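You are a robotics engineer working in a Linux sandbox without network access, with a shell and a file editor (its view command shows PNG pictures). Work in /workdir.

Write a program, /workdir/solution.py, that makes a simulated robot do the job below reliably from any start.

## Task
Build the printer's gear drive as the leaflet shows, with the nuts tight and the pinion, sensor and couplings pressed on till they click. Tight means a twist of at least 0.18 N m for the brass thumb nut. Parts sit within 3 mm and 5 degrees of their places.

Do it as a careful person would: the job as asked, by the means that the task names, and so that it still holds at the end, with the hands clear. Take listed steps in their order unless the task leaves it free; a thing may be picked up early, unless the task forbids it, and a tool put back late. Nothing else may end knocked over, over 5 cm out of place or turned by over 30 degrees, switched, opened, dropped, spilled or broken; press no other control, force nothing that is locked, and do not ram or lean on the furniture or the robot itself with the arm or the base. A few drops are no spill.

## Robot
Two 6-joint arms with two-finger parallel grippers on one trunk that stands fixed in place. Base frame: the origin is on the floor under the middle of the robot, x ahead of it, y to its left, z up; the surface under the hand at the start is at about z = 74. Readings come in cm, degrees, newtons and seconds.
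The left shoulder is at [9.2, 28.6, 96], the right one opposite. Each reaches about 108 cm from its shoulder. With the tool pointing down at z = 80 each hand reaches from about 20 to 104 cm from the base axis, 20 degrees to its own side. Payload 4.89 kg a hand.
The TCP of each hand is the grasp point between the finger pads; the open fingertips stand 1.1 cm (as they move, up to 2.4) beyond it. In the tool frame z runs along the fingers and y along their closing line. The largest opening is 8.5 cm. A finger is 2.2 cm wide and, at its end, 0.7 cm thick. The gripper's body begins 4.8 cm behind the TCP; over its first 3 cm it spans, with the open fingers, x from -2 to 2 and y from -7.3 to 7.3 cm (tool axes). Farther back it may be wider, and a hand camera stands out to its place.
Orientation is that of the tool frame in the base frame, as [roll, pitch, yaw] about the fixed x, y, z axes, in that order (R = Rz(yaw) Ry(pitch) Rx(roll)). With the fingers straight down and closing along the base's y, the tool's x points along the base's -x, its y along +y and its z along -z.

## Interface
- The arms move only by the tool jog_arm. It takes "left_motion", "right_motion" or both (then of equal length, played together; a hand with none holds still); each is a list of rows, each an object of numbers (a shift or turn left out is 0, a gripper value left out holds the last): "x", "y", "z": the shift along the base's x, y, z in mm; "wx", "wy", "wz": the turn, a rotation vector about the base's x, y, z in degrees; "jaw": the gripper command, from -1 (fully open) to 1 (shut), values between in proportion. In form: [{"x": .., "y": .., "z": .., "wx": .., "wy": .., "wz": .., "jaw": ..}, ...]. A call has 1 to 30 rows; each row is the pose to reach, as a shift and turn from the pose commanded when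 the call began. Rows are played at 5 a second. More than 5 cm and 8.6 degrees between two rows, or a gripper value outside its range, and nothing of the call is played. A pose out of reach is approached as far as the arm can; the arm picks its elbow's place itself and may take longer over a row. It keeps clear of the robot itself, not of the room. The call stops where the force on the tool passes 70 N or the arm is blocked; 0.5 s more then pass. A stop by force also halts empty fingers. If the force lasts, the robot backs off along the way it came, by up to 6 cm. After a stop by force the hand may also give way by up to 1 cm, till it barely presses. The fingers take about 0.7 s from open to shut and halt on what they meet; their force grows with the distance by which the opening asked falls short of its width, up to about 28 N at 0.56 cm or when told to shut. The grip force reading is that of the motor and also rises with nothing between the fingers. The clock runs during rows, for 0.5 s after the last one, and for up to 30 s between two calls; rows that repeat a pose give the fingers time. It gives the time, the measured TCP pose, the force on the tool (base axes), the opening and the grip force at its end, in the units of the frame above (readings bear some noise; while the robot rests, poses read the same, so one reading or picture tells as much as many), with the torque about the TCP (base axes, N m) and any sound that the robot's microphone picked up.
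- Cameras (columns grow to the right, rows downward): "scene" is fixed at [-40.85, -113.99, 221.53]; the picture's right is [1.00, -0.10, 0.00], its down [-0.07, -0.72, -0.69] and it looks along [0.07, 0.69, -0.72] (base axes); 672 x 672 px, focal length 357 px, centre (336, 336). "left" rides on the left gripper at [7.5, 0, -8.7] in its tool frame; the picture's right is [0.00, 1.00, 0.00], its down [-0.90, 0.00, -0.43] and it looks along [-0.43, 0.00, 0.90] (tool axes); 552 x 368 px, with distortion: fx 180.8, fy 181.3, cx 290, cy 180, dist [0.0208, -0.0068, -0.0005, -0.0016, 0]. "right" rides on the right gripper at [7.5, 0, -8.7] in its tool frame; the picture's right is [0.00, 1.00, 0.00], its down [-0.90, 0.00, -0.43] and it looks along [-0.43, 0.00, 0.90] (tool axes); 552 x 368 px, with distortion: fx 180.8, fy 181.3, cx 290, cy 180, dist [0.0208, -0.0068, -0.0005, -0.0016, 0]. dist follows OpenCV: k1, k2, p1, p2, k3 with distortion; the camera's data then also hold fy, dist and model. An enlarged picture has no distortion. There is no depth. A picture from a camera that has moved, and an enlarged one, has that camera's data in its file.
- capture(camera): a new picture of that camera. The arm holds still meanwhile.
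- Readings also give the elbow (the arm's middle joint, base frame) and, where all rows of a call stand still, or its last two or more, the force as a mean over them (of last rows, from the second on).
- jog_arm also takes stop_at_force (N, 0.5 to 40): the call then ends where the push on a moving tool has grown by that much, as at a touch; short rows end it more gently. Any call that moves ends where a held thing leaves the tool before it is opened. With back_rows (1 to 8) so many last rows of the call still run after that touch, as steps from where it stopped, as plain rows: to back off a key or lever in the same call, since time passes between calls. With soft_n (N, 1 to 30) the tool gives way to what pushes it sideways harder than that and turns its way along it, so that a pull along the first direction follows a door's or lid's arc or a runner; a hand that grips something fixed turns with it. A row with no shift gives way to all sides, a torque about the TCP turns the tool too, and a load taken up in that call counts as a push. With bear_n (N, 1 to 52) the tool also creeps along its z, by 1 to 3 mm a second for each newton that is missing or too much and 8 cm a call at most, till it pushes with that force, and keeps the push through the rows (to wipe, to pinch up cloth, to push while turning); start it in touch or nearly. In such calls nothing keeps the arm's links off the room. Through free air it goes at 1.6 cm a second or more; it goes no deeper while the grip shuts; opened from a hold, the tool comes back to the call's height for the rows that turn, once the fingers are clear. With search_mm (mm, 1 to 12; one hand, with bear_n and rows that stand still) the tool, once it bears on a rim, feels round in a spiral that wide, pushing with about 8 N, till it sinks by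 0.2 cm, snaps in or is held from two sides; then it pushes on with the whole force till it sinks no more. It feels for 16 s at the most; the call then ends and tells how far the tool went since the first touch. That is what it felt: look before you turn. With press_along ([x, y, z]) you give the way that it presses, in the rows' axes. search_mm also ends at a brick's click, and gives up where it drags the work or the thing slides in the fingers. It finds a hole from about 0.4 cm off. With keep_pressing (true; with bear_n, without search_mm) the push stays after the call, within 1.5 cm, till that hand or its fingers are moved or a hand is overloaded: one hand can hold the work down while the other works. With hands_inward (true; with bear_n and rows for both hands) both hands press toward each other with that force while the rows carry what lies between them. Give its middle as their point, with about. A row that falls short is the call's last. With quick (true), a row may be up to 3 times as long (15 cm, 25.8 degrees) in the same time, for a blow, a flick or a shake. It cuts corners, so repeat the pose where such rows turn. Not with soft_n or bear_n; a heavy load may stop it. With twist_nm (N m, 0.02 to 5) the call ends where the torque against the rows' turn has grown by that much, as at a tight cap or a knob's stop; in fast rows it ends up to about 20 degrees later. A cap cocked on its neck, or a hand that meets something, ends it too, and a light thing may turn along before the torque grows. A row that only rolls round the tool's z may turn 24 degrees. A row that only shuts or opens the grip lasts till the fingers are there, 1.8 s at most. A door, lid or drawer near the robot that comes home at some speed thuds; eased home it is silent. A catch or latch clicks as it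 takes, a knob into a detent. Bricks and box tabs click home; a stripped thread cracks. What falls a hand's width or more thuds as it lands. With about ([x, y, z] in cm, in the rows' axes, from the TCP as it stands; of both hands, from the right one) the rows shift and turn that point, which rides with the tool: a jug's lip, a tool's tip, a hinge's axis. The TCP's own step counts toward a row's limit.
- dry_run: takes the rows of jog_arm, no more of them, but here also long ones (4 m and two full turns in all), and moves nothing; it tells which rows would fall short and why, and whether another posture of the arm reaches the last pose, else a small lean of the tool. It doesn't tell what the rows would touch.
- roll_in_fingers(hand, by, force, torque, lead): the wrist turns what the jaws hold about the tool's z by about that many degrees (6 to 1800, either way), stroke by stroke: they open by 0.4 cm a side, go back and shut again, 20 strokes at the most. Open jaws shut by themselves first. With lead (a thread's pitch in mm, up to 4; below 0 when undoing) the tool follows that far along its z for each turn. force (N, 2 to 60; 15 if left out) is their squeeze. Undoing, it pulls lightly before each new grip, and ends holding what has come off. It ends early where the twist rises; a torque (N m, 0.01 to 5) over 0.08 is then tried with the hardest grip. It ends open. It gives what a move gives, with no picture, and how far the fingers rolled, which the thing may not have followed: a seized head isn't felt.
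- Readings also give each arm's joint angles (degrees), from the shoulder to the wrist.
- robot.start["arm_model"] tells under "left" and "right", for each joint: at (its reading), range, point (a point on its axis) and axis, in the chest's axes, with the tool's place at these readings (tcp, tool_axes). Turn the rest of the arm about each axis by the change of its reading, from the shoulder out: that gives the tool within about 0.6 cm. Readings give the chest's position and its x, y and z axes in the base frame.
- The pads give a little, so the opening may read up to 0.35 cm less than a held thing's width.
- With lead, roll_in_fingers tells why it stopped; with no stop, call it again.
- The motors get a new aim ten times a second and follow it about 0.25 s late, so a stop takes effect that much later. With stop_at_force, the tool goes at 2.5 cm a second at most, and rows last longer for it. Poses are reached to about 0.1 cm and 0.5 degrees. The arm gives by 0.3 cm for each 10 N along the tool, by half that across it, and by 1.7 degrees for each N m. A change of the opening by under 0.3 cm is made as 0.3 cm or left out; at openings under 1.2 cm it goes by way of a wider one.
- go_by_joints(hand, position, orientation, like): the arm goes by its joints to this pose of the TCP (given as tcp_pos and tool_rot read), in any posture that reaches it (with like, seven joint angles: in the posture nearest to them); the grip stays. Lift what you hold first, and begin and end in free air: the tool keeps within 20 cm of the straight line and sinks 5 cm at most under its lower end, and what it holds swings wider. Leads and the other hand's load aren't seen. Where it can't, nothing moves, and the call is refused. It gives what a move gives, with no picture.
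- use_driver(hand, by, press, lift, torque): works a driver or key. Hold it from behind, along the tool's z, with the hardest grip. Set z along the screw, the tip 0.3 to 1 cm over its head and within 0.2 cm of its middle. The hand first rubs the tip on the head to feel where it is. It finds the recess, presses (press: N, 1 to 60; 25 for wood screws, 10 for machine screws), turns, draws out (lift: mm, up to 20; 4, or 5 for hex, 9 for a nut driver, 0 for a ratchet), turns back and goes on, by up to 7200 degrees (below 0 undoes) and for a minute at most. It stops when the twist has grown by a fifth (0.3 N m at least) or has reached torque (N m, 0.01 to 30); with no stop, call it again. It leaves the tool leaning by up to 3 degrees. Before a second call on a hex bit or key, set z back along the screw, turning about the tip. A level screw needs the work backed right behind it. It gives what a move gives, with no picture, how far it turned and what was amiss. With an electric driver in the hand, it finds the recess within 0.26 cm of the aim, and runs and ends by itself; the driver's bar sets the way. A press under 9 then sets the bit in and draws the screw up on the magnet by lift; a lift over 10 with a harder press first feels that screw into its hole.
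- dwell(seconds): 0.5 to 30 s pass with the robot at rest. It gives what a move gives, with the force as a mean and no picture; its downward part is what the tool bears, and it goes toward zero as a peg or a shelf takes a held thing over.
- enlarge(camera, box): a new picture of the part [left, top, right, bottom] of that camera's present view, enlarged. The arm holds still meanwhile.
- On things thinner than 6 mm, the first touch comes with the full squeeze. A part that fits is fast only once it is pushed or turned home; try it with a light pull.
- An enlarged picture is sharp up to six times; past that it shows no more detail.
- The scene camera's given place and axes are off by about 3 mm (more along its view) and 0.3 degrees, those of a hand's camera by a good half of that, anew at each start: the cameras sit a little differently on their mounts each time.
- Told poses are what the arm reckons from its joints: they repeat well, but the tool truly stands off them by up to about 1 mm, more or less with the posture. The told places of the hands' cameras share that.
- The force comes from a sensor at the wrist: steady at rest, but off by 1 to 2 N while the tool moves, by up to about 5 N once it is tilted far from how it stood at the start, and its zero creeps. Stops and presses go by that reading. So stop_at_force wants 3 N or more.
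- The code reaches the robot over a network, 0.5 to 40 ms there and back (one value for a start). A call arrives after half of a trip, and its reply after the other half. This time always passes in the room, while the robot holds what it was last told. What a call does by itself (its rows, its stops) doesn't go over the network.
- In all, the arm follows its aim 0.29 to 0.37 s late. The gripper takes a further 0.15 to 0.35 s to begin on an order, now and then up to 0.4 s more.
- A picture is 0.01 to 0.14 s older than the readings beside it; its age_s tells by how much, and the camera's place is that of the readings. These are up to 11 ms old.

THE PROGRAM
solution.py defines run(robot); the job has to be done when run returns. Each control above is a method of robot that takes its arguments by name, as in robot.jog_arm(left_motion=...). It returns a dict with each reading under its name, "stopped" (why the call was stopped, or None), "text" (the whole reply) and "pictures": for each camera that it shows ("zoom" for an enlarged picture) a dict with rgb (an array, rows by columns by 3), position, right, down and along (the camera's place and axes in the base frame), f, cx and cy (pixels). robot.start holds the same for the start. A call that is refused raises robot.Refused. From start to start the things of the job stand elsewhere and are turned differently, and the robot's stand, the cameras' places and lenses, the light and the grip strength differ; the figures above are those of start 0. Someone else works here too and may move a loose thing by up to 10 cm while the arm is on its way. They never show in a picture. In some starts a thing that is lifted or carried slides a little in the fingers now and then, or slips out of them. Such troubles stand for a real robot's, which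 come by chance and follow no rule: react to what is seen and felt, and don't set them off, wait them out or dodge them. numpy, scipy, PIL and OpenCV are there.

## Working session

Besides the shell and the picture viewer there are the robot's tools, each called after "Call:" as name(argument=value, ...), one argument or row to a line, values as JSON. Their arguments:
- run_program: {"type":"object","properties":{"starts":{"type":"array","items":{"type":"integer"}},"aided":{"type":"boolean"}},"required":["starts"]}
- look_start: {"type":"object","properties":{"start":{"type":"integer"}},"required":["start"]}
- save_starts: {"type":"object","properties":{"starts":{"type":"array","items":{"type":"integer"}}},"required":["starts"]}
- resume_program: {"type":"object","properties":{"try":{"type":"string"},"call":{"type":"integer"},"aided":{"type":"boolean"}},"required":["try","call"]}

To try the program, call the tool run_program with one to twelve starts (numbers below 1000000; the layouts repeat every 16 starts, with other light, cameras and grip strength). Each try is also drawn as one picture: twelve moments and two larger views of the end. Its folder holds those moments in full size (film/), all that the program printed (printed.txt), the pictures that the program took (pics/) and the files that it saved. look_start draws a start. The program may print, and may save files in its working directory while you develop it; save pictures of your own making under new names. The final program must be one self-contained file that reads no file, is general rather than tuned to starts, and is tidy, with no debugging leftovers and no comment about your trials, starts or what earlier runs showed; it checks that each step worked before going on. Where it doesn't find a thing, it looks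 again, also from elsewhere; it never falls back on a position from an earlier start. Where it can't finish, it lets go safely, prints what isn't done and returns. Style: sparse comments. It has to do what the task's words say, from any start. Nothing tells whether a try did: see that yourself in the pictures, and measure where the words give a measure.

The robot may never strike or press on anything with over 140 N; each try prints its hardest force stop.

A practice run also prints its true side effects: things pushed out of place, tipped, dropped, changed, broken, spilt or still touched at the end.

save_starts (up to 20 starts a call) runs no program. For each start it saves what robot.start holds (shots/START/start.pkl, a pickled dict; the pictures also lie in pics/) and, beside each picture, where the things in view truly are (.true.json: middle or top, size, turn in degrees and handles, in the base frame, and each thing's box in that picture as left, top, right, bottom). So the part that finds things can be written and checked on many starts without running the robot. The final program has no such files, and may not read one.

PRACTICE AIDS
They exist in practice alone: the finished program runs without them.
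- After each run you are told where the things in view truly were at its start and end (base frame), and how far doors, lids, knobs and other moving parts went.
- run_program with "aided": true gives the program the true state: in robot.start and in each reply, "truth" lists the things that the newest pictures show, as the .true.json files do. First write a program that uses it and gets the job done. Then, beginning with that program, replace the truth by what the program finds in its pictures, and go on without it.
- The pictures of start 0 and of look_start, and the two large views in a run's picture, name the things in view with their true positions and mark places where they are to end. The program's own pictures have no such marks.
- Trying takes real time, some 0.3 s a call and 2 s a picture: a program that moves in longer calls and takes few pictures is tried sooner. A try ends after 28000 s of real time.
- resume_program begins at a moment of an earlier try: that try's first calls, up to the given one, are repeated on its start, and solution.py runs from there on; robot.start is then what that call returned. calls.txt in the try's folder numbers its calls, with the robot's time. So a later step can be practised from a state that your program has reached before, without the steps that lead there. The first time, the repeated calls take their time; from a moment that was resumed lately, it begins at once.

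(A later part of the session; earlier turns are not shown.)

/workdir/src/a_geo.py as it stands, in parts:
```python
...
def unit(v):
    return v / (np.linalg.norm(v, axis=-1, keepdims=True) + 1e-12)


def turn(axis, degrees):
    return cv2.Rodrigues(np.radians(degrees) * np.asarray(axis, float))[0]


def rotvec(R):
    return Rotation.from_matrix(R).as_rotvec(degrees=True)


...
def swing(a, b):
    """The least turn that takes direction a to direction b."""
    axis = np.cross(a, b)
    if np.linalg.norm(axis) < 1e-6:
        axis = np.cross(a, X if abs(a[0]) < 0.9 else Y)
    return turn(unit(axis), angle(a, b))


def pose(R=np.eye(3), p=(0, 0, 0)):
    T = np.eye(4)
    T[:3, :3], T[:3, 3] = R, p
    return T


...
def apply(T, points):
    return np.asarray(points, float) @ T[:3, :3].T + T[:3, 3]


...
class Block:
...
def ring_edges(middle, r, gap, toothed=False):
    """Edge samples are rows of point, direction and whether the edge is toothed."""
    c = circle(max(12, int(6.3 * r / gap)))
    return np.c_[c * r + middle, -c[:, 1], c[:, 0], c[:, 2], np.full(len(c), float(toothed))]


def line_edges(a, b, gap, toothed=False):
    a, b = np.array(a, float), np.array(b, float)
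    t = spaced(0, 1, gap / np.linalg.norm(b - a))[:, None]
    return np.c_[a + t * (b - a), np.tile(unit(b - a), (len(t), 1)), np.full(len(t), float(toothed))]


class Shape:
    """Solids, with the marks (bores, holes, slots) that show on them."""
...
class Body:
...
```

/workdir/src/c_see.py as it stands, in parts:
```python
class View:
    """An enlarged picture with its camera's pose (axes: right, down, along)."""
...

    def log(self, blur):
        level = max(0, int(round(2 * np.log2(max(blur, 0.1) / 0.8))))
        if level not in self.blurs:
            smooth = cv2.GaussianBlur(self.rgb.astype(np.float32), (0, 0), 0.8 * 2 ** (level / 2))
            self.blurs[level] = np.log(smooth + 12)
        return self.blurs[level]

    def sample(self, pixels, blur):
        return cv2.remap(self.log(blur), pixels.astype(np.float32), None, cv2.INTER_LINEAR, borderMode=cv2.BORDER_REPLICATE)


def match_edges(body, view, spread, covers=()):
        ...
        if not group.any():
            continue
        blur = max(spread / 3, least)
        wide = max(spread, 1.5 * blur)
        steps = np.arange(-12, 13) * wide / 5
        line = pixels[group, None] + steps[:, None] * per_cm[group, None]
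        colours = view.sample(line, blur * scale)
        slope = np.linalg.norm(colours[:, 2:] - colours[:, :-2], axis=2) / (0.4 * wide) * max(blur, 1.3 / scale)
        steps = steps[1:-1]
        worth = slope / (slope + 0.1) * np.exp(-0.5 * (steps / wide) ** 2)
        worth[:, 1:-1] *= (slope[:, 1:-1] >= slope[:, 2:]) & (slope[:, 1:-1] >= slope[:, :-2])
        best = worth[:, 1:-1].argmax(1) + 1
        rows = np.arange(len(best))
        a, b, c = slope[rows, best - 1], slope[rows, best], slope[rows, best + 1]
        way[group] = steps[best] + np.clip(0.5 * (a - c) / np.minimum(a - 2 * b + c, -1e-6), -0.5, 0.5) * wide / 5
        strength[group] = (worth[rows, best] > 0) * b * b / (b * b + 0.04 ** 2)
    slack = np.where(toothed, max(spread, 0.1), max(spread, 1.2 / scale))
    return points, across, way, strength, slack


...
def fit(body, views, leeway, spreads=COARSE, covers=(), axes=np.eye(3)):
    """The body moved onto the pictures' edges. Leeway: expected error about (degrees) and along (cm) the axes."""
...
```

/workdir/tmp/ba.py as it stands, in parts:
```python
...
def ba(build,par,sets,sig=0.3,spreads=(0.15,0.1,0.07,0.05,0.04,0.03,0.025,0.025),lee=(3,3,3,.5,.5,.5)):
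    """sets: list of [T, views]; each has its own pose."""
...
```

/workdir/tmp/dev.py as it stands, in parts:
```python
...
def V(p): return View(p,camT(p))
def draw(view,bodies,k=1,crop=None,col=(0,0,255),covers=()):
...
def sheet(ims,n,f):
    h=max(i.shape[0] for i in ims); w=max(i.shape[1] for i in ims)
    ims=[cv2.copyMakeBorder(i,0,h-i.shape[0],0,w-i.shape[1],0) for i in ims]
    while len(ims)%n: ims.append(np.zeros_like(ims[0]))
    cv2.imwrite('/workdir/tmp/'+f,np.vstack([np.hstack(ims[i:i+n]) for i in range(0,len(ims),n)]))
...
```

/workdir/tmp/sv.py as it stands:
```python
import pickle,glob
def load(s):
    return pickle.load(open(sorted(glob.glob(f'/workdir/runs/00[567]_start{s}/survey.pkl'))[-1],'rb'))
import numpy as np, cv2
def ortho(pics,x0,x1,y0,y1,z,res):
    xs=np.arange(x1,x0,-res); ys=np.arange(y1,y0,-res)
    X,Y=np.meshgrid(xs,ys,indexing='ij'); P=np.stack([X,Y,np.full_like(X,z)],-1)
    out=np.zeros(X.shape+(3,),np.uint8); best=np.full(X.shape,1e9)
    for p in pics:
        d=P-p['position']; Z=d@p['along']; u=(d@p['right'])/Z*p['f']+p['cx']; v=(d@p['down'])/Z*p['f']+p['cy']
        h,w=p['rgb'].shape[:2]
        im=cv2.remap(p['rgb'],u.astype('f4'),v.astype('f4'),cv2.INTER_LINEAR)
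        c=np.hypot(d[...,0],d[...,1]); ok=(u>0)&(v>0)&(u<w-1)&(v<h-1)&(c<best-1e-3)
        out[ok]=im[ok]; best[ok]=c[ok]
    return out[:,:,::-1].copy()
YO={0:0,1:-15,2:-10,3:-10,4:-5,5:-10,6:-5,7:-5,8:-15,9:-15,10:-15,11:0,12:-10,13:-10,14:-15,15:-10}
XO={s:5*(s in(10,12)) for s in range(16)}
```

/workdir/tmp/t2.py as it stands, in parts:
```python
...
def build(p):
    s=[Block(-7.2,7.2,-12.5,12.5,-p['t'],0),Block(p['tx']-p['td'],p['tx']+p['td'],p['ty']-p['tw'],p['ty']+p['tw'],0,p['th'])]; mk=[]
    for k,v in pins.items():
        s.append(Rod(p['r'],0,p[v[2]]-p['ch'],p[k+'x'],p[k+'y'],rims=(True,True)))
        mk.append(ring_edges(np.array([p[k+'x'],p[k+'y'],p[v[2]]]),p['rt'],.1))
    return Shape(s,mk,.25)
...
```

View /workdir/tmp/a.png

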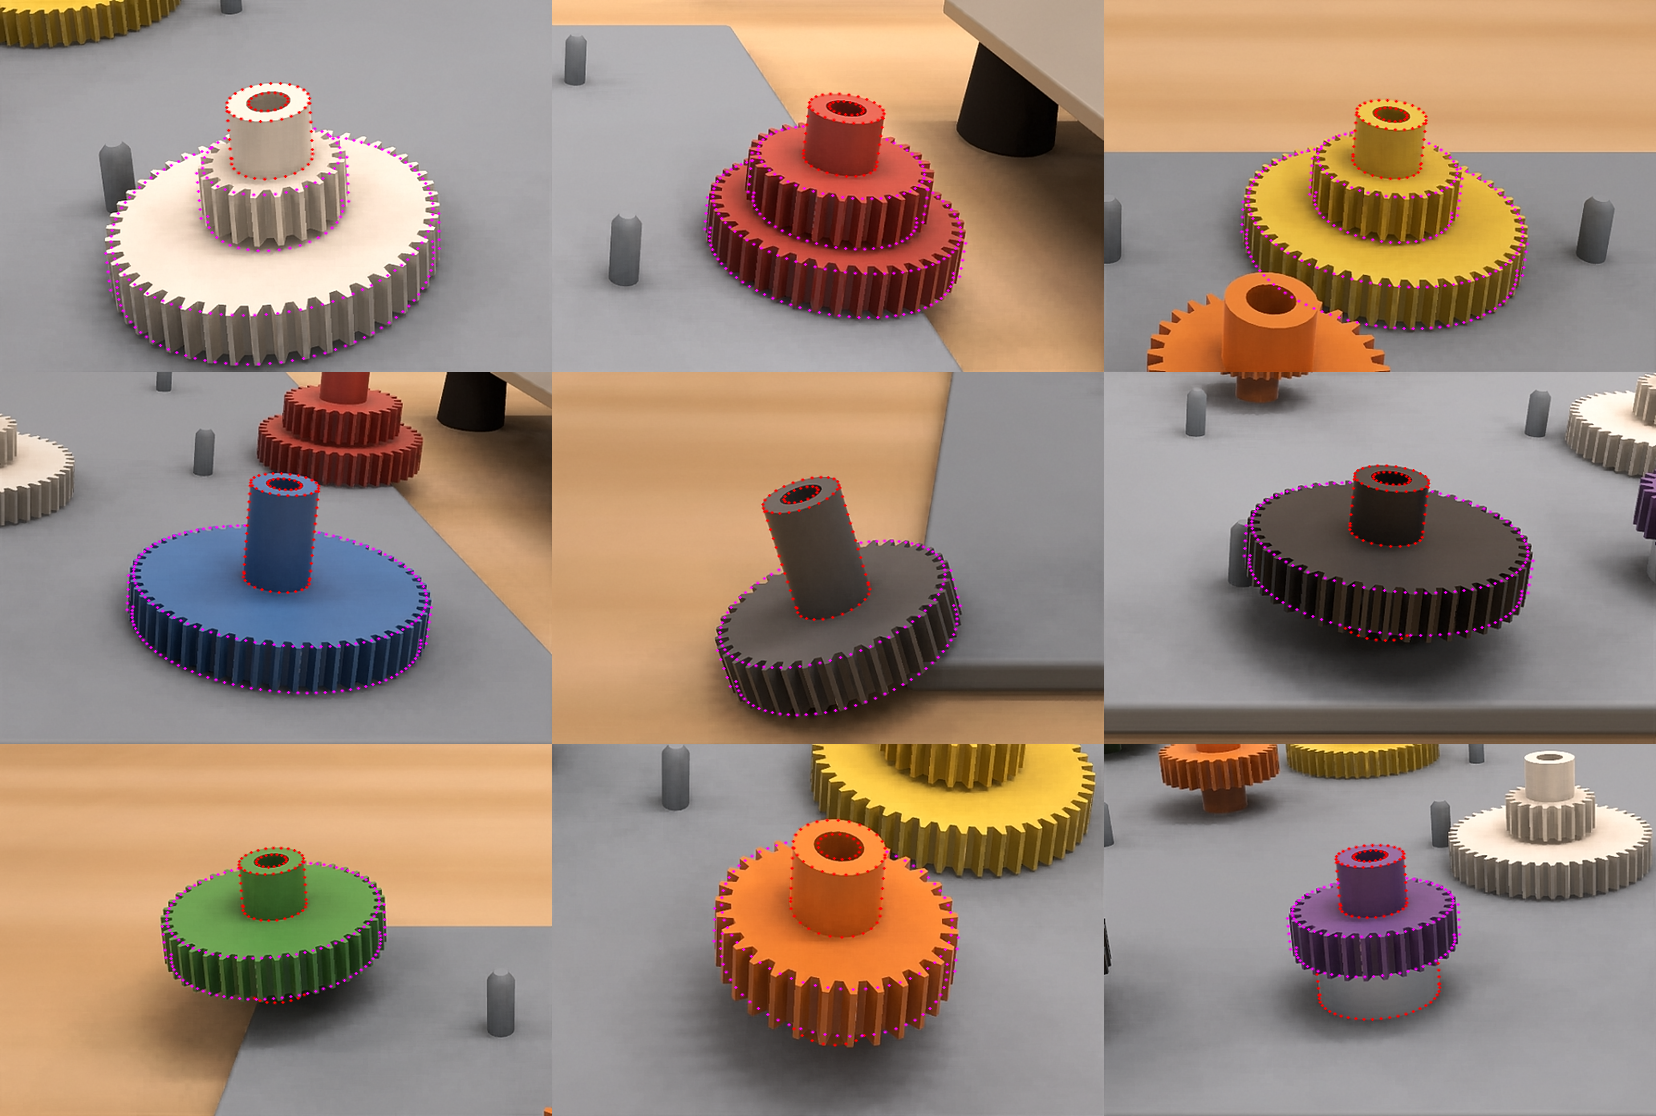

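```bash
cd /workdir/tmp; python3 - <<'EOF'
s=open('../src/c_see.py').read()
s=s.replace('''    def log(self, blur):''','''    def blurred(self, blur):''').replace('''            smooth = cv2.GaussianBlur(self.rgb.astype(np.float32), (0, 0), 0.8 * 2 ** (level / 2))
            self.blurs[level] = np.log(smooth + 12)
''','''            self.blurs[level] = cv2.GaussianBlur(self.rgb.astype(np.float32), (0, 0), 0.8 * 2 ** (level / 2))
''').replace("self.log(blur)","self.blurred(blur)")
s=s.replace('''        steps = steps[1:-1]
        worth = slope / (slope + 0.1) * np''','''        steps = steps[1:-1]
        contrast = slope / (colours[:, 1:-1].mean(2) + 15)
        worth = contrast / (contrast + 0.1) * np''')
s=s.replace("(worth[rows, best] > 0) * b * b / (b * b + 0.04 ** 2)","(worth[rows, best] > 0) / (1 + (0.04 / (contrast[rows, best] + 1e-6)) ** 2)")
open('../src/c_see.py','w').write(s)
EOF
python3 t3.py; cat > t4.py <<'EOF'
from ba import *
from sv import *
m=pickle.load(open('../runs/008_start0/meas.pkl','rb'))
def O(r,z,x=0,y=0): return ring_edges(np.array([x,y,z]),r,.1)
ims=[]
def go(f,par,T,names,lee,extra=(),crop=2):
    vs=[V(m[n]) for n in names]
    sets=[[fit(Body(f(par),T),[v],lee).T,[v]] for v in vs]+list(extra)
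    par,sh=ba(f,par,sets,lee=lee); print(par)
    for s in sets[:len(vs)]: ims.append(draw(s[1][0],[Body(sh,s[0])])); print('  ',s[0][:3,3],s[0][:3,2])
    return sh
def sensor(p):
    w,d=1.3,.6
    sl=[line_edges((a*p['sd'],-p['sw'],0),(a*p['sd'],p['sw'],0),.1) for a in(-1,1)]+[line_edges((-p['sd'],a*p['sw'],0),(p['sd'],a*p['sw'],0),.1) for a in(-1,1)]
    return Shape([Block(-p['d'],p['d'],-w,w,0,p['h']),Block(-p['d'],p['d'],-w,-p['g'],p['h'],p['H']),Block(-p['d'],p['d'],p['g'],w,p['h'],p['H'])],sl)
ax=unit(np.array([-.05,-.94,-.33])); yy=unit(np.array([1,-.06,0])); R=np.c_[np.cross(yy,ax),np.cross(ax,np.cross(yy,ax)),ax]
go(sensor,dict(d=.6,h=1.4,H=2.2,g=.4,sd=.25,sw=.7),pose(R,np.array([77.4,-35.1,75])-ax*1.1),['sensor','sensor2'],(8,8,8,.3,.3,.1))
pin=lambda p: Shape([Rod(p['r'],0,p['a'],teeth=True),Rod(p['h'],p['a'],2.2)],[O(.3,2.2)])
ax=unit(np.array([-.9,.4,-.12])); go(pin,dict(r=.85,a=.8,h=.55),pose(swing(Z,ax),np.array([82.4,-35.3,74.7])-ax*1.1),['pinion','sensor'],(8,8,8,.3,.3,.1))
go(lambda p: Shape([Rod(.9,0,p['a'])]),dict(a=1.2),pose(p=(61.7,-30.3,74)),['coupling','coupling2'],(1,1,1,.3,.3,.1))
go(lambda p: Shape([Rod(p['r'],p['a'],1.5)],[O(p['b'],1.5)]),dict(a=.3,r=1.3,b=.3),pose(p=(57.7,-24.2,74)),['nut'],(1,1,1,.3,.3,.1))
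go(lambda p: Shape([Rod(p['r'],0,2.8)],[O(p['b'],2.8)]),dict(r=.7,b=.33),pose(p=(76.7,-28.4,74.6)),['sleeve'],(1,1,1,.3,.3,.1))
H=[(0,10.647),(2.71,7.54),(3.8,-4.09),(4.43,-10.26),(-4.41,-10.26)]
def cover(p):
    return Shape([Block(-6,6,-11.8,11.8,0,p['t']),Block(p['x']-p['w'],p['x']+p['w'],p['y']-p['l'],p['y']+p['l'],p['t'],p['H'])],[O(p['r'],p['t'],x+p['ox'],y+p['oy']) for x,y in H],.25)
par=dict(t=.3,x=-1.1,y=0,w=.3,l=2.5,H=2.3,r=.38,ox=0,oy=0); ex=[]
for s in (0,3,5,6,8,9,11,13,15):
    o,t=load(s)
    for k in ('R0','R1'):
        vs=[V(p) for p in o[k]['zoom']]
        ex.append([fit(Body(cover(par),pose(p=(87.4,-20.8+YO[s],75.4))),vs,(.3,.3,1,.3,.3,.15)).T,vs])
sh=go(cover,par,pose(p=(87.4,-20.8,75.4)),['handle'],(.3,.3,1,.3,.3,.15),ex)
ims+=[draw(v,[Body(sh,ex[0][0])]) for v in ex[0][1][2:]]
sheet(ims,4,'a.png')
EOF
python3 t4.py
```

```text
main 11 {'a': 0.826, 'b': 0.9, 'c': 1.736, 'h': 0.599, 'bore': 0.308, 'r0': 2.444, 'r1': 1.065}
step 17 {'a': 0.85, 'b': 0.9, 'c': 1.742, 'h': 0.593, 'bore': 0.301, 'r0': 2.126, 'r1': 1.416}
reduction 16 {'a': 0.826, 'b': 0.9, 'c': 1.73, 'h': 0.59, 'bore': 0.302, 'r0': 2.499, 'r1': 1.23}
drum 13 {'a': 0.861, 'b': 0.9, 'c': 1.7, 'h': 0.595, 'bore': 0.305, 'r0': 2.684, 'r1': 0.0}
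idler 12 {'a': 0.843, 'b': 0.9, 'c': 1.7, 'h': 0.596, 'bore': 0.298, 'r0': 1.927, 'r1': 0.0}
bridge 13 {'a': 0.8, 'b': 0.996, 'c': 1.741, 'h': 0.595, 'bore': 0.312, 'r0': 0.617, 'r1': 2.345}
relay 10 {'a': 0.8, 'b': 0.876, 'c': 1.757, 'h': 0.598, 'bore': 0.309, 'r0': 0.621, 'r1': 2.053}
fuser 14 {'a': 0.8, 'b': 0.949, 'c': 1.746, 'h': 0.595, 'bore': 0.304, 'r0': 0.608, 'r1': 1.599}
clutch 16 {'a': 0.8, 'b': 0.971, 'c': 1.751, 'h': 0.596, 'bore': 0.31, 'r0': 1.105, 'r1': 1.532}
{'d': 0.6, 'h': 1.443, 'H': 2.209, 'g': 0.41, 'sd': 0.25, 'sw': 0.7}
   [ 77.394 -34.01   75.319] [-0.088 -0.949 -0.304]
   [ 77.451 -34.009  75.342] [-0.052 -0.951 -0.306]
{'r': 0.887, 'a': 0.818, 'h': 0.612}
   [ 83.417 -35.768  74.839] [-0.887  0.444 -0.126]
   [ 83.388 -35.773  74.844] [-0.89  0.44 -0.12]
{'a': 1.244}
   [ 61.67  -30.316  74.011] [-0. -0.  1.]
   [ 61.639 -30.293  74.005] [-0.  0.  1.]
{'a': 0.458, 'r': 1.33, 'b': 0.334}
   [ 57.649 -23.98   74.021] [-0.003 -0.002  1.   ]
{'r': 0.72, 'b': 0.331}
   [ 76.701 -28.218  74.642] [-0.001  0.002  1.   ]
{'t': 0.236, 'x': -1.111, 'y': 0.013, 'w': 0.257, 'l': 2.5, 'H': 2.198, 'r': 0.357, 'ox': -0.032, 'oy': 0.014}
   [ 87.306 -20.708  75.573] [-0.004 -0.001  1.   ]
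```

View /workdir/tmp/a.png

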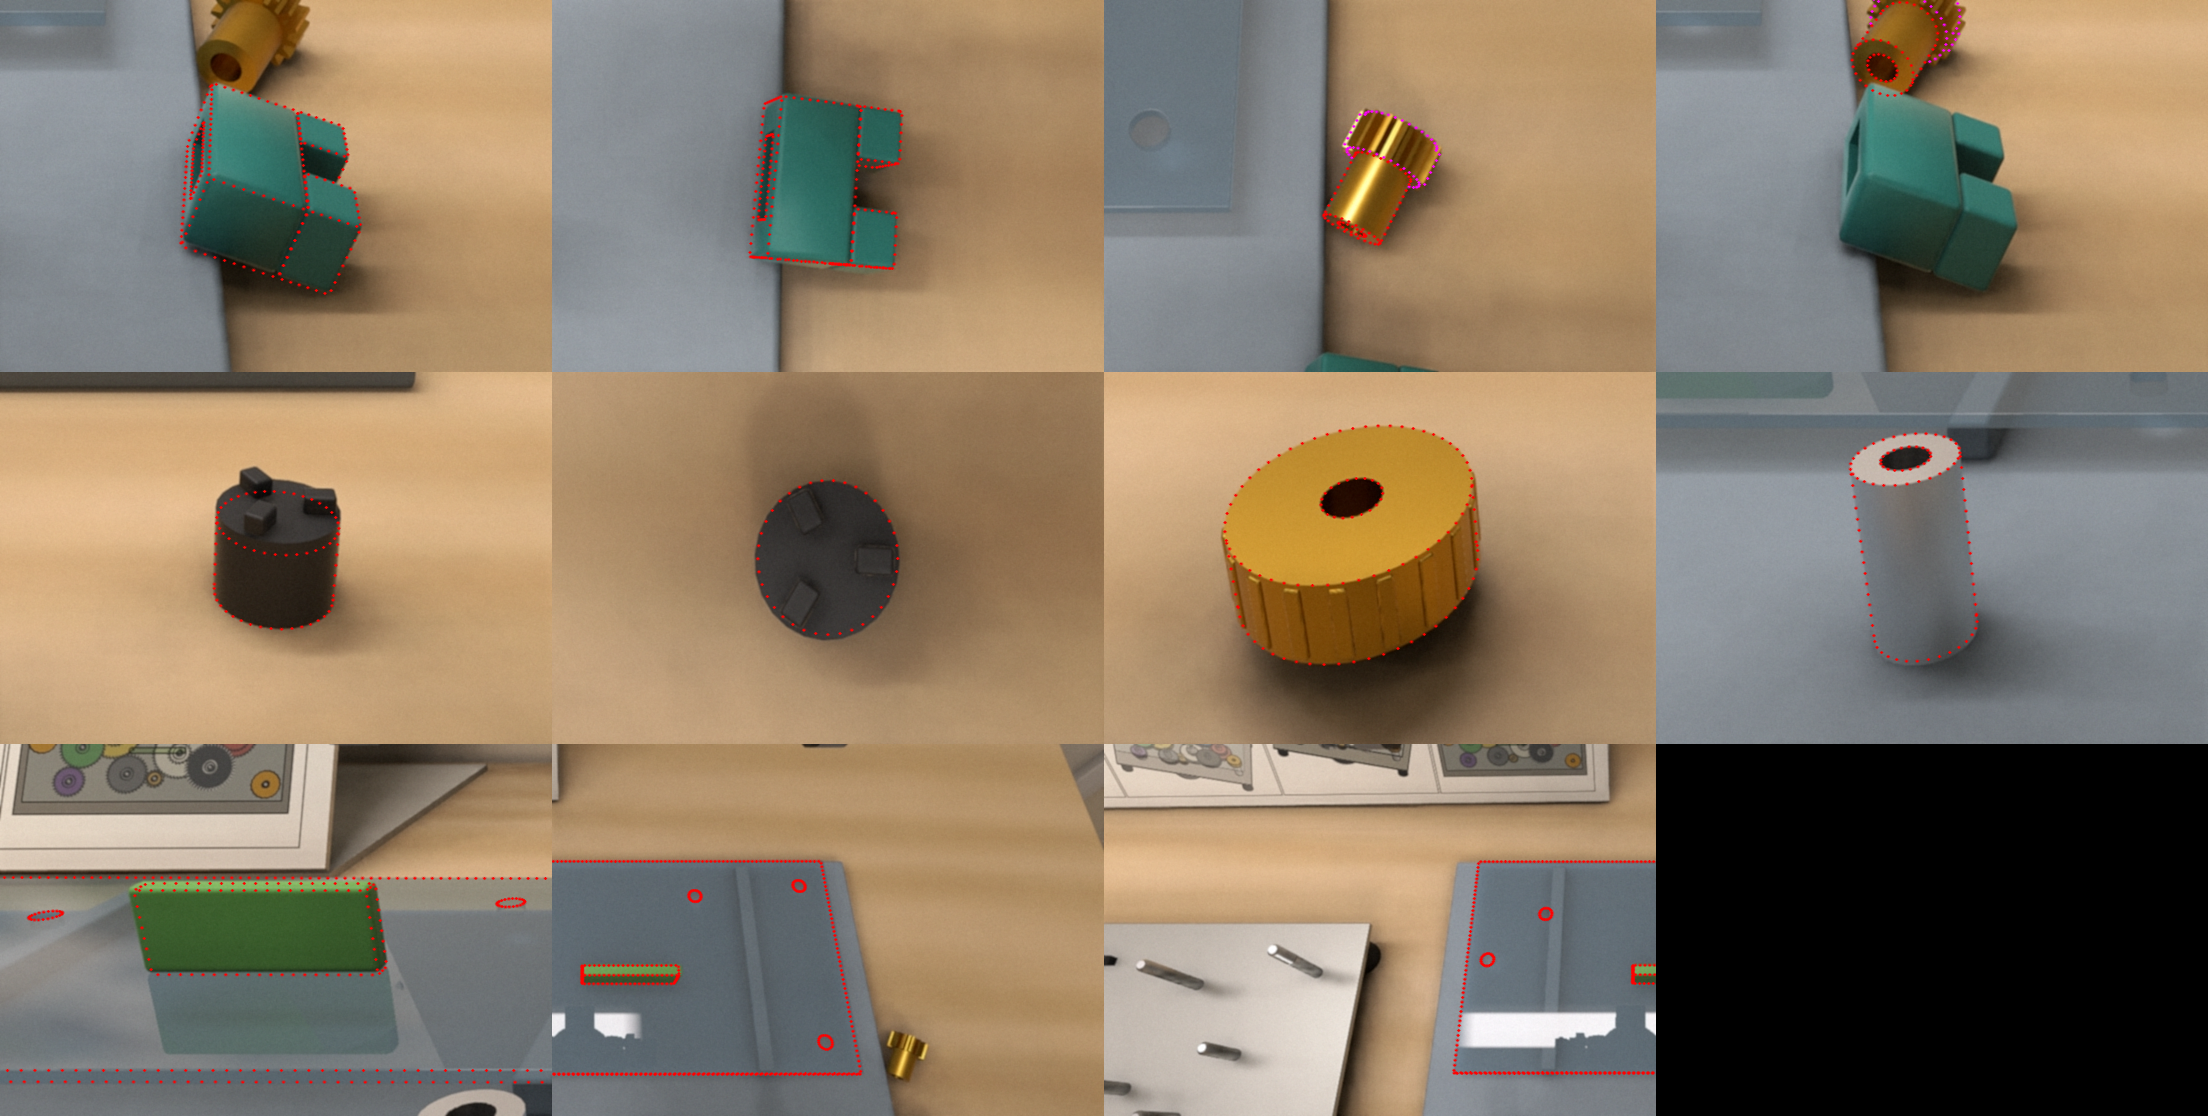

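```bash
cd /workdir
cat > build.sh <<'EOF'
#!/bin/bash
cd /workdir; cat src/[a-y]_*.py ${1:-src/z_run.py} > solution.py; python3 -m py_compile solution.py && wc -l solution.py
EOF
chmod +x build.sh; cat > src/b_parts.py <<'EOF'


# The frame: x to its back, y to its left, z up from the plate. Pins are (x, y, height).
PLATE_OVER_TABLE = 2.9
PINS = {
    "pinion": (-3.81, 0.0, 1.42), "idler": (-3.36, 2.57, 2.65), "main": (-1.35, -2.07, 2.65),
    "drum": (3.8, -4.09, 4.15), "step": (0.26, -7.06, 2.65), "bridge": (-2.71, -4.99, 2.65),
    "reduction": (0.605, 4.01, 2.65), "clutch": (-4.06, 7.81, 2.65), "fuser": (2.71, 7.54, 4.15),
    "relay": (-0.755, 6.92, 2.65), "left stud": (0.0, 10.65, 4.47), "back stud": (4.42, -10.26, 4.47),
    "front stud": (-4.42, -10.26, 4.47),
}
STUDS = ("left stud", "back stud", "front stud")
SHAFTS = ("fuser", "drum")
TAB = (5.08, 1.4)
LOWER, UPPER, GEAR_TOP = (0.0, 0.85), (0.95, 1.75), 2.7
SLEEVE_TOP, COVER_TOP = 2.8, 3.1


def bore(z, r=0.31, x=0.0, y=0.0):
    return ring_edges(np.array([x, y, z]), r, 0.1)


def outline(half_x, half_y, z):
    c = [(-half_x, -half_y, z), (half_x, -half_y, z), (half_x, half_y, z), (-half_x, half_y, z)]
    return [line_edges(c[i - 1], c[i], 0.12) for i in range(4)]


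def gear(lower=None, upper=None, foot=0.6):
    solids = [Rod(lower, *LOWER, teeth=True) if lower else Rod(foot, 0, UPPER[0])]
    if upper:
        solids.append(Rod(upper, *UPPER, teeth=True))
    solids.append(Rod(0.6, UPPER[1] if upper else LOWER[1], GEAR_TOP))
    return Shape(solids, [bore(0), bore(GEAR_TOP)])


FRAME = Shape([Block(-7.2, 7.2, -12.5, 12.5, -0.3, 0), Block(TAB[0] - 0.25, TAB[0] + 0.25, TAB[1] - 0.7, TAB[1] + 0.7, 0, 0.5)]
              + [Rod(0.295, 0, h - 0.15, x, y) for x, y, h in PINS.values()],
              [bore(h, 0.19, x, y) for x, y, h in PINS.values()], 0.3)
SHAPES = {
    "main": gear(2.5, 1.09), "step": gear(2.11, 1.42), "reduction": gear(2.5, 1.27), "drum": gear(2.7), "idler": gear(1.91),
    "bridge": gear(None, 2.32), "relay": gear(None, 2.08), "fuser": gear(None, 1.6), "clutch": gear(None, 1.52, 1.1),
    "pinion": Shape([Rod(0.89, 0, 0.82, teeth=True), Rod(0.6, 0.82, 2.2)], [bore(0), bore(2.2)], 0.12),
    "sensor": Shape([Block(-0.6, 0.6, -1.3, 1.3, 0, 1.42), Block(-0.6, 0.6, -1.3, -0.41, 1.42, 2.2),
                     Block(-0.6, 0.6, 0.41, 1.3, 1.42, 2.2)], outline(0.25, 0.7, 0)),
    "sleeve": Shape([Rod(0.705, 0, SLEEVE_TOP)], [bore(0, 0.325), bore(SLEEVE_TOP, 0.325)], 0.12),
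    "nut": Shape([Rod(0.7, 0, 0.48), Rod(1.32, 0.48, 1.5)], [bore(0, 0.33), bore(1.5, 0.33)], 0.12),
    "coupling": Shape([Rod(0.9, 0, 1.4)], [bore(0)], 0.12),
    "cover": Shape([Block(-6, 6, -11.8, 11.8, 0, 0.3), Block(-1.39, -0.83, -2.6, 2.6, 0.3, 2.3)],
                   [bore(0.3, 0.36, *PINS[name][:2]) for name in STUDS + SHAFTS], 0.3),
}
EOF
cat > src/d_hand.py <<'EOF'


DOWN = np.diag([-1.0, 1.0, -1.0])
MOUNT = pose(np.c_[Y, unit(np.array([-0.902, 0, -0.431])), unit(np.array([-0.431, 0, 0.902]))], (7.5, 0, -8.7))
OPEN = 8.5


def tip_reach(width):
    """How far the fingertips stand beyond the TCP: they swing out on their links as they shut."""
    return 1.1 + 0.95 * (np.sqrt(5.715 ** 2 - (width / 2 - 0.49) ** 2) - 4.3)


def finger_blocks(width):
    tip, w = tip_reach(width), width / 2
    return [block for s in (-1, 1) for block in (Block(-1.1, 1.1, s * w, s * (w + 0.7), tip - 3.8, tip),
                                                 Block(-0.8, 0.8, s * (w + 0.7), s * (w + 1.35), tip - 3.8, tip - 0.6))]


def link_blocks(width):
    tip, w = tip_reach(width), width / 2
    return [block for s in (-1, 1) for block in (Block(-1.4, 1.4, s * w, s * (w + 3.0), tip - 5.6, tip - 3.8),
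                                                 Block(-1.9, 1.9, s * min(w, 1.5), s * (6.2 + 0.26 * w), -7.8, tip - 5.6))]


PALM = [Block(-2, 2, -4.3, 4.3, -8.5, -4.8), Rod(3.9, -19, -8.3), Block(-5.8, -3.7, -1.8, 1.8, -11.4, -7.4),
        Block(3.7, 9.6, -2.2, 2.2, -11.8, -7.6)]


class Hand:
    def __init__(self, robot, side):
        self.robot, self.side = robot, side
        self.sign = 1 if side == "left" else -1
        model = robot.start["arm_model"][side]
        chest = pose(np.array(robot.start["chest axes"]).T, robot.start["chest position"])
        self.used = [i for i, axis in enumerate(model["axis"]) if any(axis)]
        self.zero = np.array(model["at"])[self.used]
        self.limits = np.array(model["range"])[self.used]
        self.points = apply(chest, model["point"])[self.used]
        self.axes = unit(np.array(model["axis"])[self.used] @ chest[:3, :3].T)
        self.rest = chest @ pose(Rotation.from_matrix(np.array(model["tool_axes"]).T).as_matrix(), model["tcp"])
        self.lens_fix = np.eye(4)
        self.note(robot.start)

    def note(self, reply):
        def get(name):
            return reply[f"{self.side}_{name}"]

        self.T = pose(Rotation.from_euler("xyz", get("tool_rot"), degrees=True).as_matrix(), get("tcp_pos"))
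        self.width, self.force, self.torque = get("width"), np.array(get("force")), np.array(get("torque"))
        self.joints = np.array(get("joint angles"))[self.used]
        self.reply = reply
        return reply

    def forward(self, joints):
        T, points, axes = np.eye(4), [], []
        for point, axis, by in zip(self.points, self.axes, joints - self.zero):
            points.append(T[:3, :3] @ point + T[:3, 3])
            axes.append(T[:3, :3] @ axis)
            R = turn(axis, by)
            T = T @ pose(R, point - R @ point)
        return T @ self.rest, np.array(points), np.array(axes)

    def solve(self, T):
        """Joint angles for the pose, in the posture that the arm began in, or None."""
        joints = self.zero.copy()
        for _ in range(25):
            now, points, axes = self.forward(joints)
            error = np.r_[T[:3, 3] - now[:3, 3], 30 * cv2.Rodrigues(T[:3, :3] @ now[:3, :3].T)[0].ravel()]
            if np.abs(error).max() < 0.03:
                joints[5] = (joints[5] + 180) % 360 - 180
                margin = np.array([5, 5, 16, 5, 5, 10])
                within = (joints > self.limits[:, 0] + margin).all() and (joints < self.limits[:, 1] - margin).all()
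                return joints if within and 25 < joints[4] < 155 else None
            J = np.r_[np.cross(axes, now[:3, 3] - points).T, 30 * axes.T]
            step = np.degrees(np.linalg.solve(J.T @ J + 0.5 * np.eye(6), J.T @ error))
            joints += step / max(1, np.abs(step[:5]).max() / 25)
        return None

    def jog(self, poses, width=None, **options):
        jaw = {} if width is None else {"jaw": float(np.clip(1 - width / 4.25, -1, 1))}
        rows = []
        for T in poses:
            change = np.r_[10 * (T[:3, 3] - self.T[:3, 3]), rotvec(T[:3, :3] @ self.T[:3, :3].T)]
            rows.append(dict(zip(("x", "y", "z", "wx", "wy", "wz"), change.round(3).tolist()), **jaw))
        return self.note(self.robot.jog_arm(**{self.side + "_motion": rows}, **options))

    def move(self, T, width=None, step=3.5, **options):
        """Goes straight to the pose; false if something stopped it."""
        while True:
            spin = rotvec(T[:3, :3] @ self.T[:3, :3].T)
            way = T[:3, 3] - self.T[:3, 3]
            n = max(1, int(np.ceil(max(np.linalg.norm(way) / step, np.linalg.norm(spin) / min(7.0, 10 * step)))))
            shares = np.arange(1, min(n, 28) + 1) / n
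            poses = [pose(turn(spin, t) @ self.T[:3, :3], self.T[:3, 3] + t * way) for t in shares]
            if self.jog(poses + poses[-1:] * 2, width, **options)["stopped"]:
                return False
            if n <= 28:
                return True

    def grip(self, width):
        return self.jog([self.T] * 6, width)

    def look(self, point, span):
        """An enlarged picture that shows about span cm round the point."""
        d = apply(inv(self.T @ MOUNT), point)
        lens = self.robot.start["pictures"][self.side]
        size = np.array(lens["rgb"].shape[1::-1])
        depth = max(d[2], 1.0)
        half = np.clip(lens["f"] * span / depth * np.linalg.norm(d) / depth / size[1], 1 / 6, 1) * size / 2
        middle = np.clip(d[:2] / depth * lens["f"] + [lens["cx"], lens["cy"]], half, size - half)
        box = np.r_[middle - half, middle + half].round().astype(int).tolist()
        picture = self.robot.enlarge(camera=self.side, box=box)["pictures"]["zoom"]
        told = Rotation.from_matrix(np.c_[picture["right"], picture["down"], picture["along"]]).as_matrix()
        gripper = Body(Shape(finger_blocks(self.width) + link_blocks(self.width) + PALM[:1]), self.T)
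        return View(picture, pose(told, picture["position"]) @ self.lens_fix, [gripper])
EOF
cat > tmp/e1.py <<'EOF'


import pickle
def aimed(point, dist, yaw, tilt=0, side=0, back=12):
    R = turn(Z, yaw) @ turn(Y, -tilt) @ turn(X, side) @ DOWN
    ray = R @ turn(Y, -back) @ Z
    return pose(R, point - ray * dist - R @ MOUNT[:3, 3])

def run(robot):
    L, Rr = Hand(robot, "left"), Hand(robot, "right")
    y = [t for t in robot.start["truth"] if t["name"] == "drum gear"][0]["centre"] if isinstance(robot.start["truth"], list) else None
    F = np.array([y[0] + 8.9, y[1] - 20.7, 76.9])
    out = []
    for h, other in ((L, Rr), (Rr, L)):
        other.move(pose(DOWN, (50, other.sign * 48, 104)))
        for a in ((0, 0, 0), (0, 20, 0), (45, 0, 0), (90, 0, 0), (90, 0, 20), (45, 15, 0), (0, 0, 20), (0, 0, -20), (-45, 15, 0), (-45, 0, 0), (-90, 0, 0), (-90, 0, -20), (0, 10, 0)):
            T = aimed(F, 24, *a)
            q = h.solve(T)
            if q is None:
                print("skip", h.side, a); continue
            ok = h.move(T); T1 = h.T
            h.note(robot.dwell(seconds=0.5))
            v = h.look(F, 20)
            m = inv(h.T) @ v.T
            print(h.side, a, ok, (T1[:3, 3] - T[:3, 3]).round(2), (h.T[:3, 3] - T[:3, 3]).round(2), rotvec(h.T[:3, :3] @ T[:3, :3].T).round(1), (q - h.joints).round(1), m[:3, 3].round(2), rotvec(MOUNT[:3, :3].T @ m[:3, :3]).round(2))
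            out.append((h.side, a, h.T, dict(rgb=v.rgb, f=v.f, cx=v.centre[0] + .5, cy=v.centre[1] + .5), v.T, h.joints))
    pickle.dump((F, out), open("cal.pkl", "wb"))
EOF
./build.sh tmp/e1.py
```

```text
492 solution.py
```

Call:
run_program(
  starts=[5,29],
  aided=true,
)

```text
start 5: the program ran to its end; ended at 73 s after 56 calls; force stops 0; side effects: none; picture: runs/009_start5/film.png
truly, at the start (base frame, cm): main gear middle [78.6, 29.4, 75.9], turned -8.0 degrees; bridge gear middle [70.0, 39.6, 75.9], turned -139.0 degrees; step gear middle [91.0, 14.8, 75.9], turned -176.0 degrees; drum gear middle [73.0, 19.4, 75.9], turned -90.0 degrees; idler gear middle [90.7, 34.1, 75.9], turned -176.0 degrees; reduction gear middle [89.8, 28.2, 75.9], turned -90.0 degrees; relay gear middle [81.8, 22.6, 75.9], turned 33.0 degrees; fuser gear middle [83.4, 38.8, 75.9], turned -52.0 degrees; clutch gear middle [71.2, 25.0, 75.9], turned 174.0 degrees; gear cover middle [87.4, -30.8, 76.5], turned -90.0 degrees; spacer sleeve middle [73.2, -30.2, 76.0], turned 127.0 degrees; spacer sleeve middle [81.3, -15.0, 74.6], turned -6.0 degrees; spacer sleeve middle [78.1, -46.9, 74.6], turned 177.0 degrees; brass thumb nut middle [71.6, -20.0, 75.3], turned -90.0 degrees; brass thumb nut middle [71.6, -25.8, 75.3], turned -90.0 degrees; brass thumb nut middle [64.1, -33.9, 74.7], turned 5.0 degrees
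truly, at the end (base frame, cm): main gear middle [78.6, 29.4, 75.9], turned -8.0 degrees; bridge gear middle [70.0, 39.6, 75.9], turned -139.0 degrees; step gear middle [91.0, 14.8, 75.9], turned -176.0 degrees; drum gear middle [73.0, 19.4, 75.9], turned -90.0 degrees; idler gear middle [90.7, 34.1, 75.9], turned -176.0 degrees; reduction gear middle [89.8, 28.2, 75.9], turned -90.0 degrees; relay gear middle [81.8, 22.6, 75.9], turned 33.0 degrees; fuser gear middle [83.4, 38.8, 75.9], turned -52.0 degrees; clutch gear middle [71.2, 25.0, 75.9], turned 174.0 degrees; gear cover middle [87.4, -30.8, 76.5], turned -90.0 degrees; spacer sleeve middle [73.2, -30.2, 76.0], turned 127.0 degrees; spacer sleeve middle [81.3, -15.0, 74.6], turned -6.0 degrees; brass thumb nut middle [71.6, -20.0, 75.3], turned -90.0 degrees; brass thumb nut middle [71.6, -25.8, 75.3], turned -90.0 degrees; speed sensor middle [74.6, -36.5, 75.2], turned -143.0 degrees; drive frame middle [81.9, -1.3, 77.7], turned -90.0 degrees
0.06  0.08] [-0.1 -0.2 -0.1] [-0.  -0.   0.1 -0.1 -0.   0.1] [ 7.56 -0.09 -8.69] [0.16 0.21 0.1 ]
skip left (90, 0, 20)
left (45, 15, 0) True [-0.03  0.01 -0.03] [-0.03  0.02 -0.04] [-0.1  0.   0.1] [ 0.   0.1 -0.2 -0.2  0.  -0.1] [ 7.48 -0.13 -8.67] [0.22 0.05 0.02]
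skip left (0, 0, 20)
left (0, 0, -20) True [-0.05  0.05  0.04] [-0.05  0.04  0.06] [-0.  -0.3 -0.2] [ 0.   0.2 -0.4 -0.4 -0.1  0.3] [ 7.4  -0.03 -8.66] [ 0.24 -0.08 -0.1 ]
left (-45, 15, 0) True [ 0.05 -0.02  0.03] [ 0.05 -0.02  0.02] [0.1 0.2 0.3] [ 0.  -0.2  0.4  0.4 -0.  -0.3] [ 7.41  0.08 -8.64] [ 0.12 -0.17 -0.15]
skip left (-45, 0, 0)
left (-90, 0, 0) True [-0.04  0.04 -0.05] [-0.04  0.04 -0.04] [ 0.   0.1 -0. ] [ 0.   0.  -0.   0.1 -0.   0. ] [ 7.45  0.13 -8.68] [-0.03 -0.17 -0.06]
skip left (-90, 0, -20)
left (0, 10, 0) True [0.03 0.   0.03] [ 0.03 -0.01  0.01] [ 0.1 -0.  -0.2] [-0.1 -0.1  0.1 -0.  -0.1  0.1] [ 7.44 -0.07 -8.65] [ 0.21 -0.1  -0.07]
right (0, 0, 0) True [ 0.06 -0.04  0.05] [ 0.07 -0.07  0.02] [ 0.   0.1 -0.1] [ 0.  -0.2  0.5  0.3  0.   0. ] [ 7.56  0.03 -8.71] [ 0.25 -0.08 -0.07]
right (0, 20, 0) True [-0.07  0.04 -0.04] [-0.06  0.04 -0.05] [-0.2 -0.2  0.2] [-0.1  0.  -0.2 -0.3 -0.1  0.2] [ 7.56  0.01 -8.73] [ 0.26 -0.05 -0.05]
right (45, 0, 0) True [ 0.07  0.02 -0.01] [0.07 0.02 0.01] [-0.2 -0.2  0. ] [-0.  -0.   0.1 -0.1 -0.3 -0. ] [ 7.55  0.05 -8.69] [ 0.3   0.09 -0.  ]
right (90, 0, 0) True [-0.07  0.01  0.05] [-0.07 -0.    0.04] [-0.1  0.1 -0.1] [-0.1  0.1 -0.   0.2 -0.1 -0.1] [ 7.52  0.03 -8.7 ] [0.16 0.21 0.03]
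skip right (90, 0, 20)
right (45, 15, 0) True [ 0.01  0.02 -0.04] [ 0.01  0.03 -0.04] [0.1 0.1 0.3] [ 0.1 -0.  -0.   0.   0.3  0.2] [ 7.57  0.06 -8.7 ] [0.25 0.04 0.08]
right (0, 0, 20) True [-0.   -0.06  0.02] [-0.01 -0.05  0.02] [-0.1 -0.2 -0.2] [-0.   0.2 -0.4 -0.5 -0.1 -0.2] [ 7.56  0.01 -8.68] [ 0.22 -0.09  0.04]
skip right (0, 0, -20)
right (-45, 15, 0) True [ 0.04  0.04 -0.02] [ 0.05  0.03 -0.03] [ 0.2  0.2 -0. ] [ 0.  -0.1  0.3  0.3  0.3 -0. ] [ 7.54 -0.04 -8.72] [ 0.16 -0.18 -0.09]
right (-45, 0, 0) True [-0.05 -0.05  0.01] [-0.05 -0.04  0.01] [ 0.1 -0.1 -0. ] [ 0.   0.3 -0.5 -0.3  0.1  0. ] [ 7.57 -0.01 -8.7 ] [ 0.14 -0.2  -0.11]
right (-90, 0, 0) True [-0.01  0.01  0.  ] [-0.01  0.01 -0.01] [-0.1 -0.  -0. ] [-0.1 -0.   0.   0.  -0.1  0. ] [ 7.48 -0.08 -8.71] [ 0.01 -0.16 -0.1 ]
skip right (-90, 0, -20)
right (0, 10, 0) True [0.04 0.01 0.02] [0.04 0.   0.02] [-0.1  0.2  0.1] [ 0.1 -0.1  0.4  0.4  0.   0.1] [ 7.58  0.   -8.71] [ 0.22 -0.05 -0.02]

start 29: the program ran to its end; ended at 74 s after 56 calls; force stops 0; side effects: none; picture: runs/009_start29/film.png
truly, at the start (base frame, cm): main gear middle [81.4, 28.2, 75.9], turned -90.0 degrees; bridge gear middle [71.1, 38.9, 75.9], turned 13.0 degrees; step gear middle [87.7, 14.9, 75.9], turned -8.0 degrees; drum gear middle [73.0, 19.4, 75.9], turned -90.0 degrees; idler gear middle [88.7, 43.0, 75.6], turned -107.0 degrees; reduction gear middle [92.8, 27.3, 75.9], turned -104.0 degrees; relay gear middle [81.4, 19.4, 75.9], turned -90.0 degrees; fuser gear middle [86.2, 33.9, 75.9], turned 105.0 degrees; clutch gear middle [74.9, 28.8, 75.9], turned 20.0 degrees; gear cover middle [87.4, -30.8, 76.5], turned -90.0 degrees; spacer sleeve middle [76.6, -22.7, 76.0], turned -171.0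 degrees; spacer sleeve middle [75.5, -26.0, 76.0], turned 146.0 degrees; spacer sleeve middle [74.2, -35.2, 76.0], turned 136.0 degrees; brass thumb nut middle [71.6, -20.0, 75.3], turned -90.0 degrees; brass thumb nut middle [71.6, -25.8, 75.3], turned -90.0 degrees; brass thumb nut middle [71.1, -43.1, 75.3], turned -39.0 degrees
truly, at the end (base frame, cm): main gear middle [81.4, 28.2, 75.9], turned -90.0 degrees; bridge gear middle [71.1, 38.9, 75.9], turned 13.0 degrees; step gear middle [87.7, 14.9, 75.9], turned -8.0 degrees; drum gear middle [73.0, 19.4, 75.9], turned -90.0 degrees; idler gear middle [88.7, 43.0, 75.6], turned -107.0 degrees; reduction gear middle [92.8, 27.3, 75.9], turned -104.0 degrees; relay gear middle [81.4, 19.4, 75.9], turned -90.0 degrees; fuser gear middle [86.2, 33.9, 75.9], turned 105.0 degrees; clutch gear middle [74.9, 28.8, 75.9], turned 20.0 degrees; gear cover middle [87.4, -30.8, 76.5], turned -90.0 degrees; spacer sleeve middle [76.6, -22.7, 76.0], turned -171.0 degrees; spacer sleeve middle [75.5, -26.0, 76.0], turned 146.0 degrees; spacer sleeve middle [74.2, -35.2, 76.0], turned 136.0 degrees; brass thumb nut middle [71.6, -20.0, 75.3], turned -90.0 degrees; brass thumb nut middle [71.6, -25.8, 75.3], turned -90.0 degrees; brass thumb nut middle [71.1, -43.1, 75.3], turned -39.0 degrees
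True [ 0.05 -0.05 -0.05] [ 0.05 -0.04 -0.05] [-0.  -0.1 -0.1] [ 0.  -0.1  0.1 -0.   0.   0. ] [ 7.51  0.08 -8.68] [0.01 0.04 0.06]
skip left (90, 0, 20)
left (45, 15, 0) True [0.01 0.03 0.05] [0.01 0.03 0.03] [-0.  -0.   0.4] [ 0.1 -0.1  0.1  0.2  0.  -0.4] [ 7.57  0.09 -8.73] [ 0.1  -0.01  0.1 ]
skip left (0, 0, 20)
left (0, 0, -20) True [ 0.02 -0.02 -0.03] [ 0.01 -0.03 -0.02] [ 0.1  0.1 -0. ] [-0.1 -0.2  0.5  0.4 -0.1 -0. ] [ 7.59  0.01 -8.7 ] [ 0.13 -0.02  0.08]
left (-45, 15, 0) True [-0.    0.    0.06] [-0.    0.    0.04] [-0.2  0.1 -0.2] [ 0.1  0.1 -0.1 -0.1  0.2  0.1] [ 7.62 -0.06 -8.73] [0.07 0.03 0.04]
skip left (-45, 0, 0)
left (-90, 0, 0) True [-0.08  0.02 -0.04] [-0.08  0.02 -0.03] [ 0.1 -0.2 -0.2] [-0.1  0.5 -1.  -0.7 -0.2  0.1] [ 7.52 -0.13 -8.68] [ 0.05 -0.02  0.02]
skip left (-90, 0, -20)
left (0, 10, 0) True [ 0.08 -0.02  0.05] [ 0.08 -0.02  0.04] [-0.2  0.1 -0. ] [ 0.1 -0.2  0.4  0.1  0.2  0.2] [ 7.63  0.02 -8.7 ] [ 0.06 -0.04  0.11]
right (0, 0, 0) True [0.04 0.04 0.  ] [0.05 0.02 0.01] [-0. -0.  0.] [ 0.  -0.2  0.4  0.1  0.   0. ] [ 7.48 -0.01 -8.71] [0.06 0.02 0.04]
right (0, 20, 0) True [-0.04 -0.02 -0.02] [-0.04 -0.02 -0.04] [ 0.1 -0.1  0. ] [ 0.  -0.  -0.2 -0.4  0.1  0.1] [ 7.47  0.01 -8.65] [ 0.06 -0.01  0.03]
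right (45, 0, 0) True [0.08 0.06 0.01] [0.08 0.06 0.04] [-0.1 -0.1  0. ] [-0.  -0.4  0.7  0.3 -0.1 -0. ] [ 7.51 -0.04 -8.67] [ 0.05 -0.02  0.1 ]
right (90, 0, 0) True [0.   0.01 0.03] [0.   0.01 0.03] [-0.  -0.1 -0.1] [-0.1  0.  -0.1 -0.2 -0.1 -0.2] [ 7.48 -0.04 -8.69] [0.03 0.03 0.11]
skip right (90, 0, 20)
right (45, 15, 0) True [-0.07 -0.04 -0.03] [-0.06 -0.05 -0.05] [0.3 0.3 0.4] [ 0.1 -0.1  0.   0.3  0.4  0.4] [ 7.46 -0.03 -8.7 ] [ 0.1  -0.05  0.07]
right (0, 0, 20) True [-0.    0.01 -0.  ] [-0.    0.01  0.01] [-0.4  0.  -0. ] [-0.1 -0.1  0.3  0.1 -0.4 -0.1] [ 7.46  0.01 -8.69] [ 0.01 -0.    0.1 ]
skip right (0, 0, -20)
right (-45, 15, 0) True [0.06 0.   0.01] [ 0.05  0.   -0.  ] [ 0.1 -0.1  0.1] [ 0.  -0.  -0.1 -0.2  0.1  0.1] [ 7.49  0.04 -8.72] [ 0.13 -0.05  0.06]
right (-45, 0, 0) True [-0.01  0.02 -0.01] [-0.01  0.03 -0.01] [-0.   0.  -0.3] [-0.1 -0.1  0.1  0.2  0.  -0.3] [ 7.48  0.05 -8.72] [ 0.15 -0.04 -0.01]
right (-90, 0, 0) True [0.01 0.   0.02] [0.01 0.   0.  ] [0.1 0.  0.2] [ 0.  -0.  -0.   0.   0.1  0.1] [ 7.51  0.06 -8.7 ] [ 0.07 -0.11  0.05]
skip right (-90, 0, -20)
right (0, 10, 0) True [0.01 0.02 0.01] [0.01 0.02 0.  ] [-0.1 -0.2 -0. ] [-0.1 -0.  -0.  -0.2 -0.2 -0. ] [ 7.48  0.01 -8.67] [0.08 0.01 0.05]
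```

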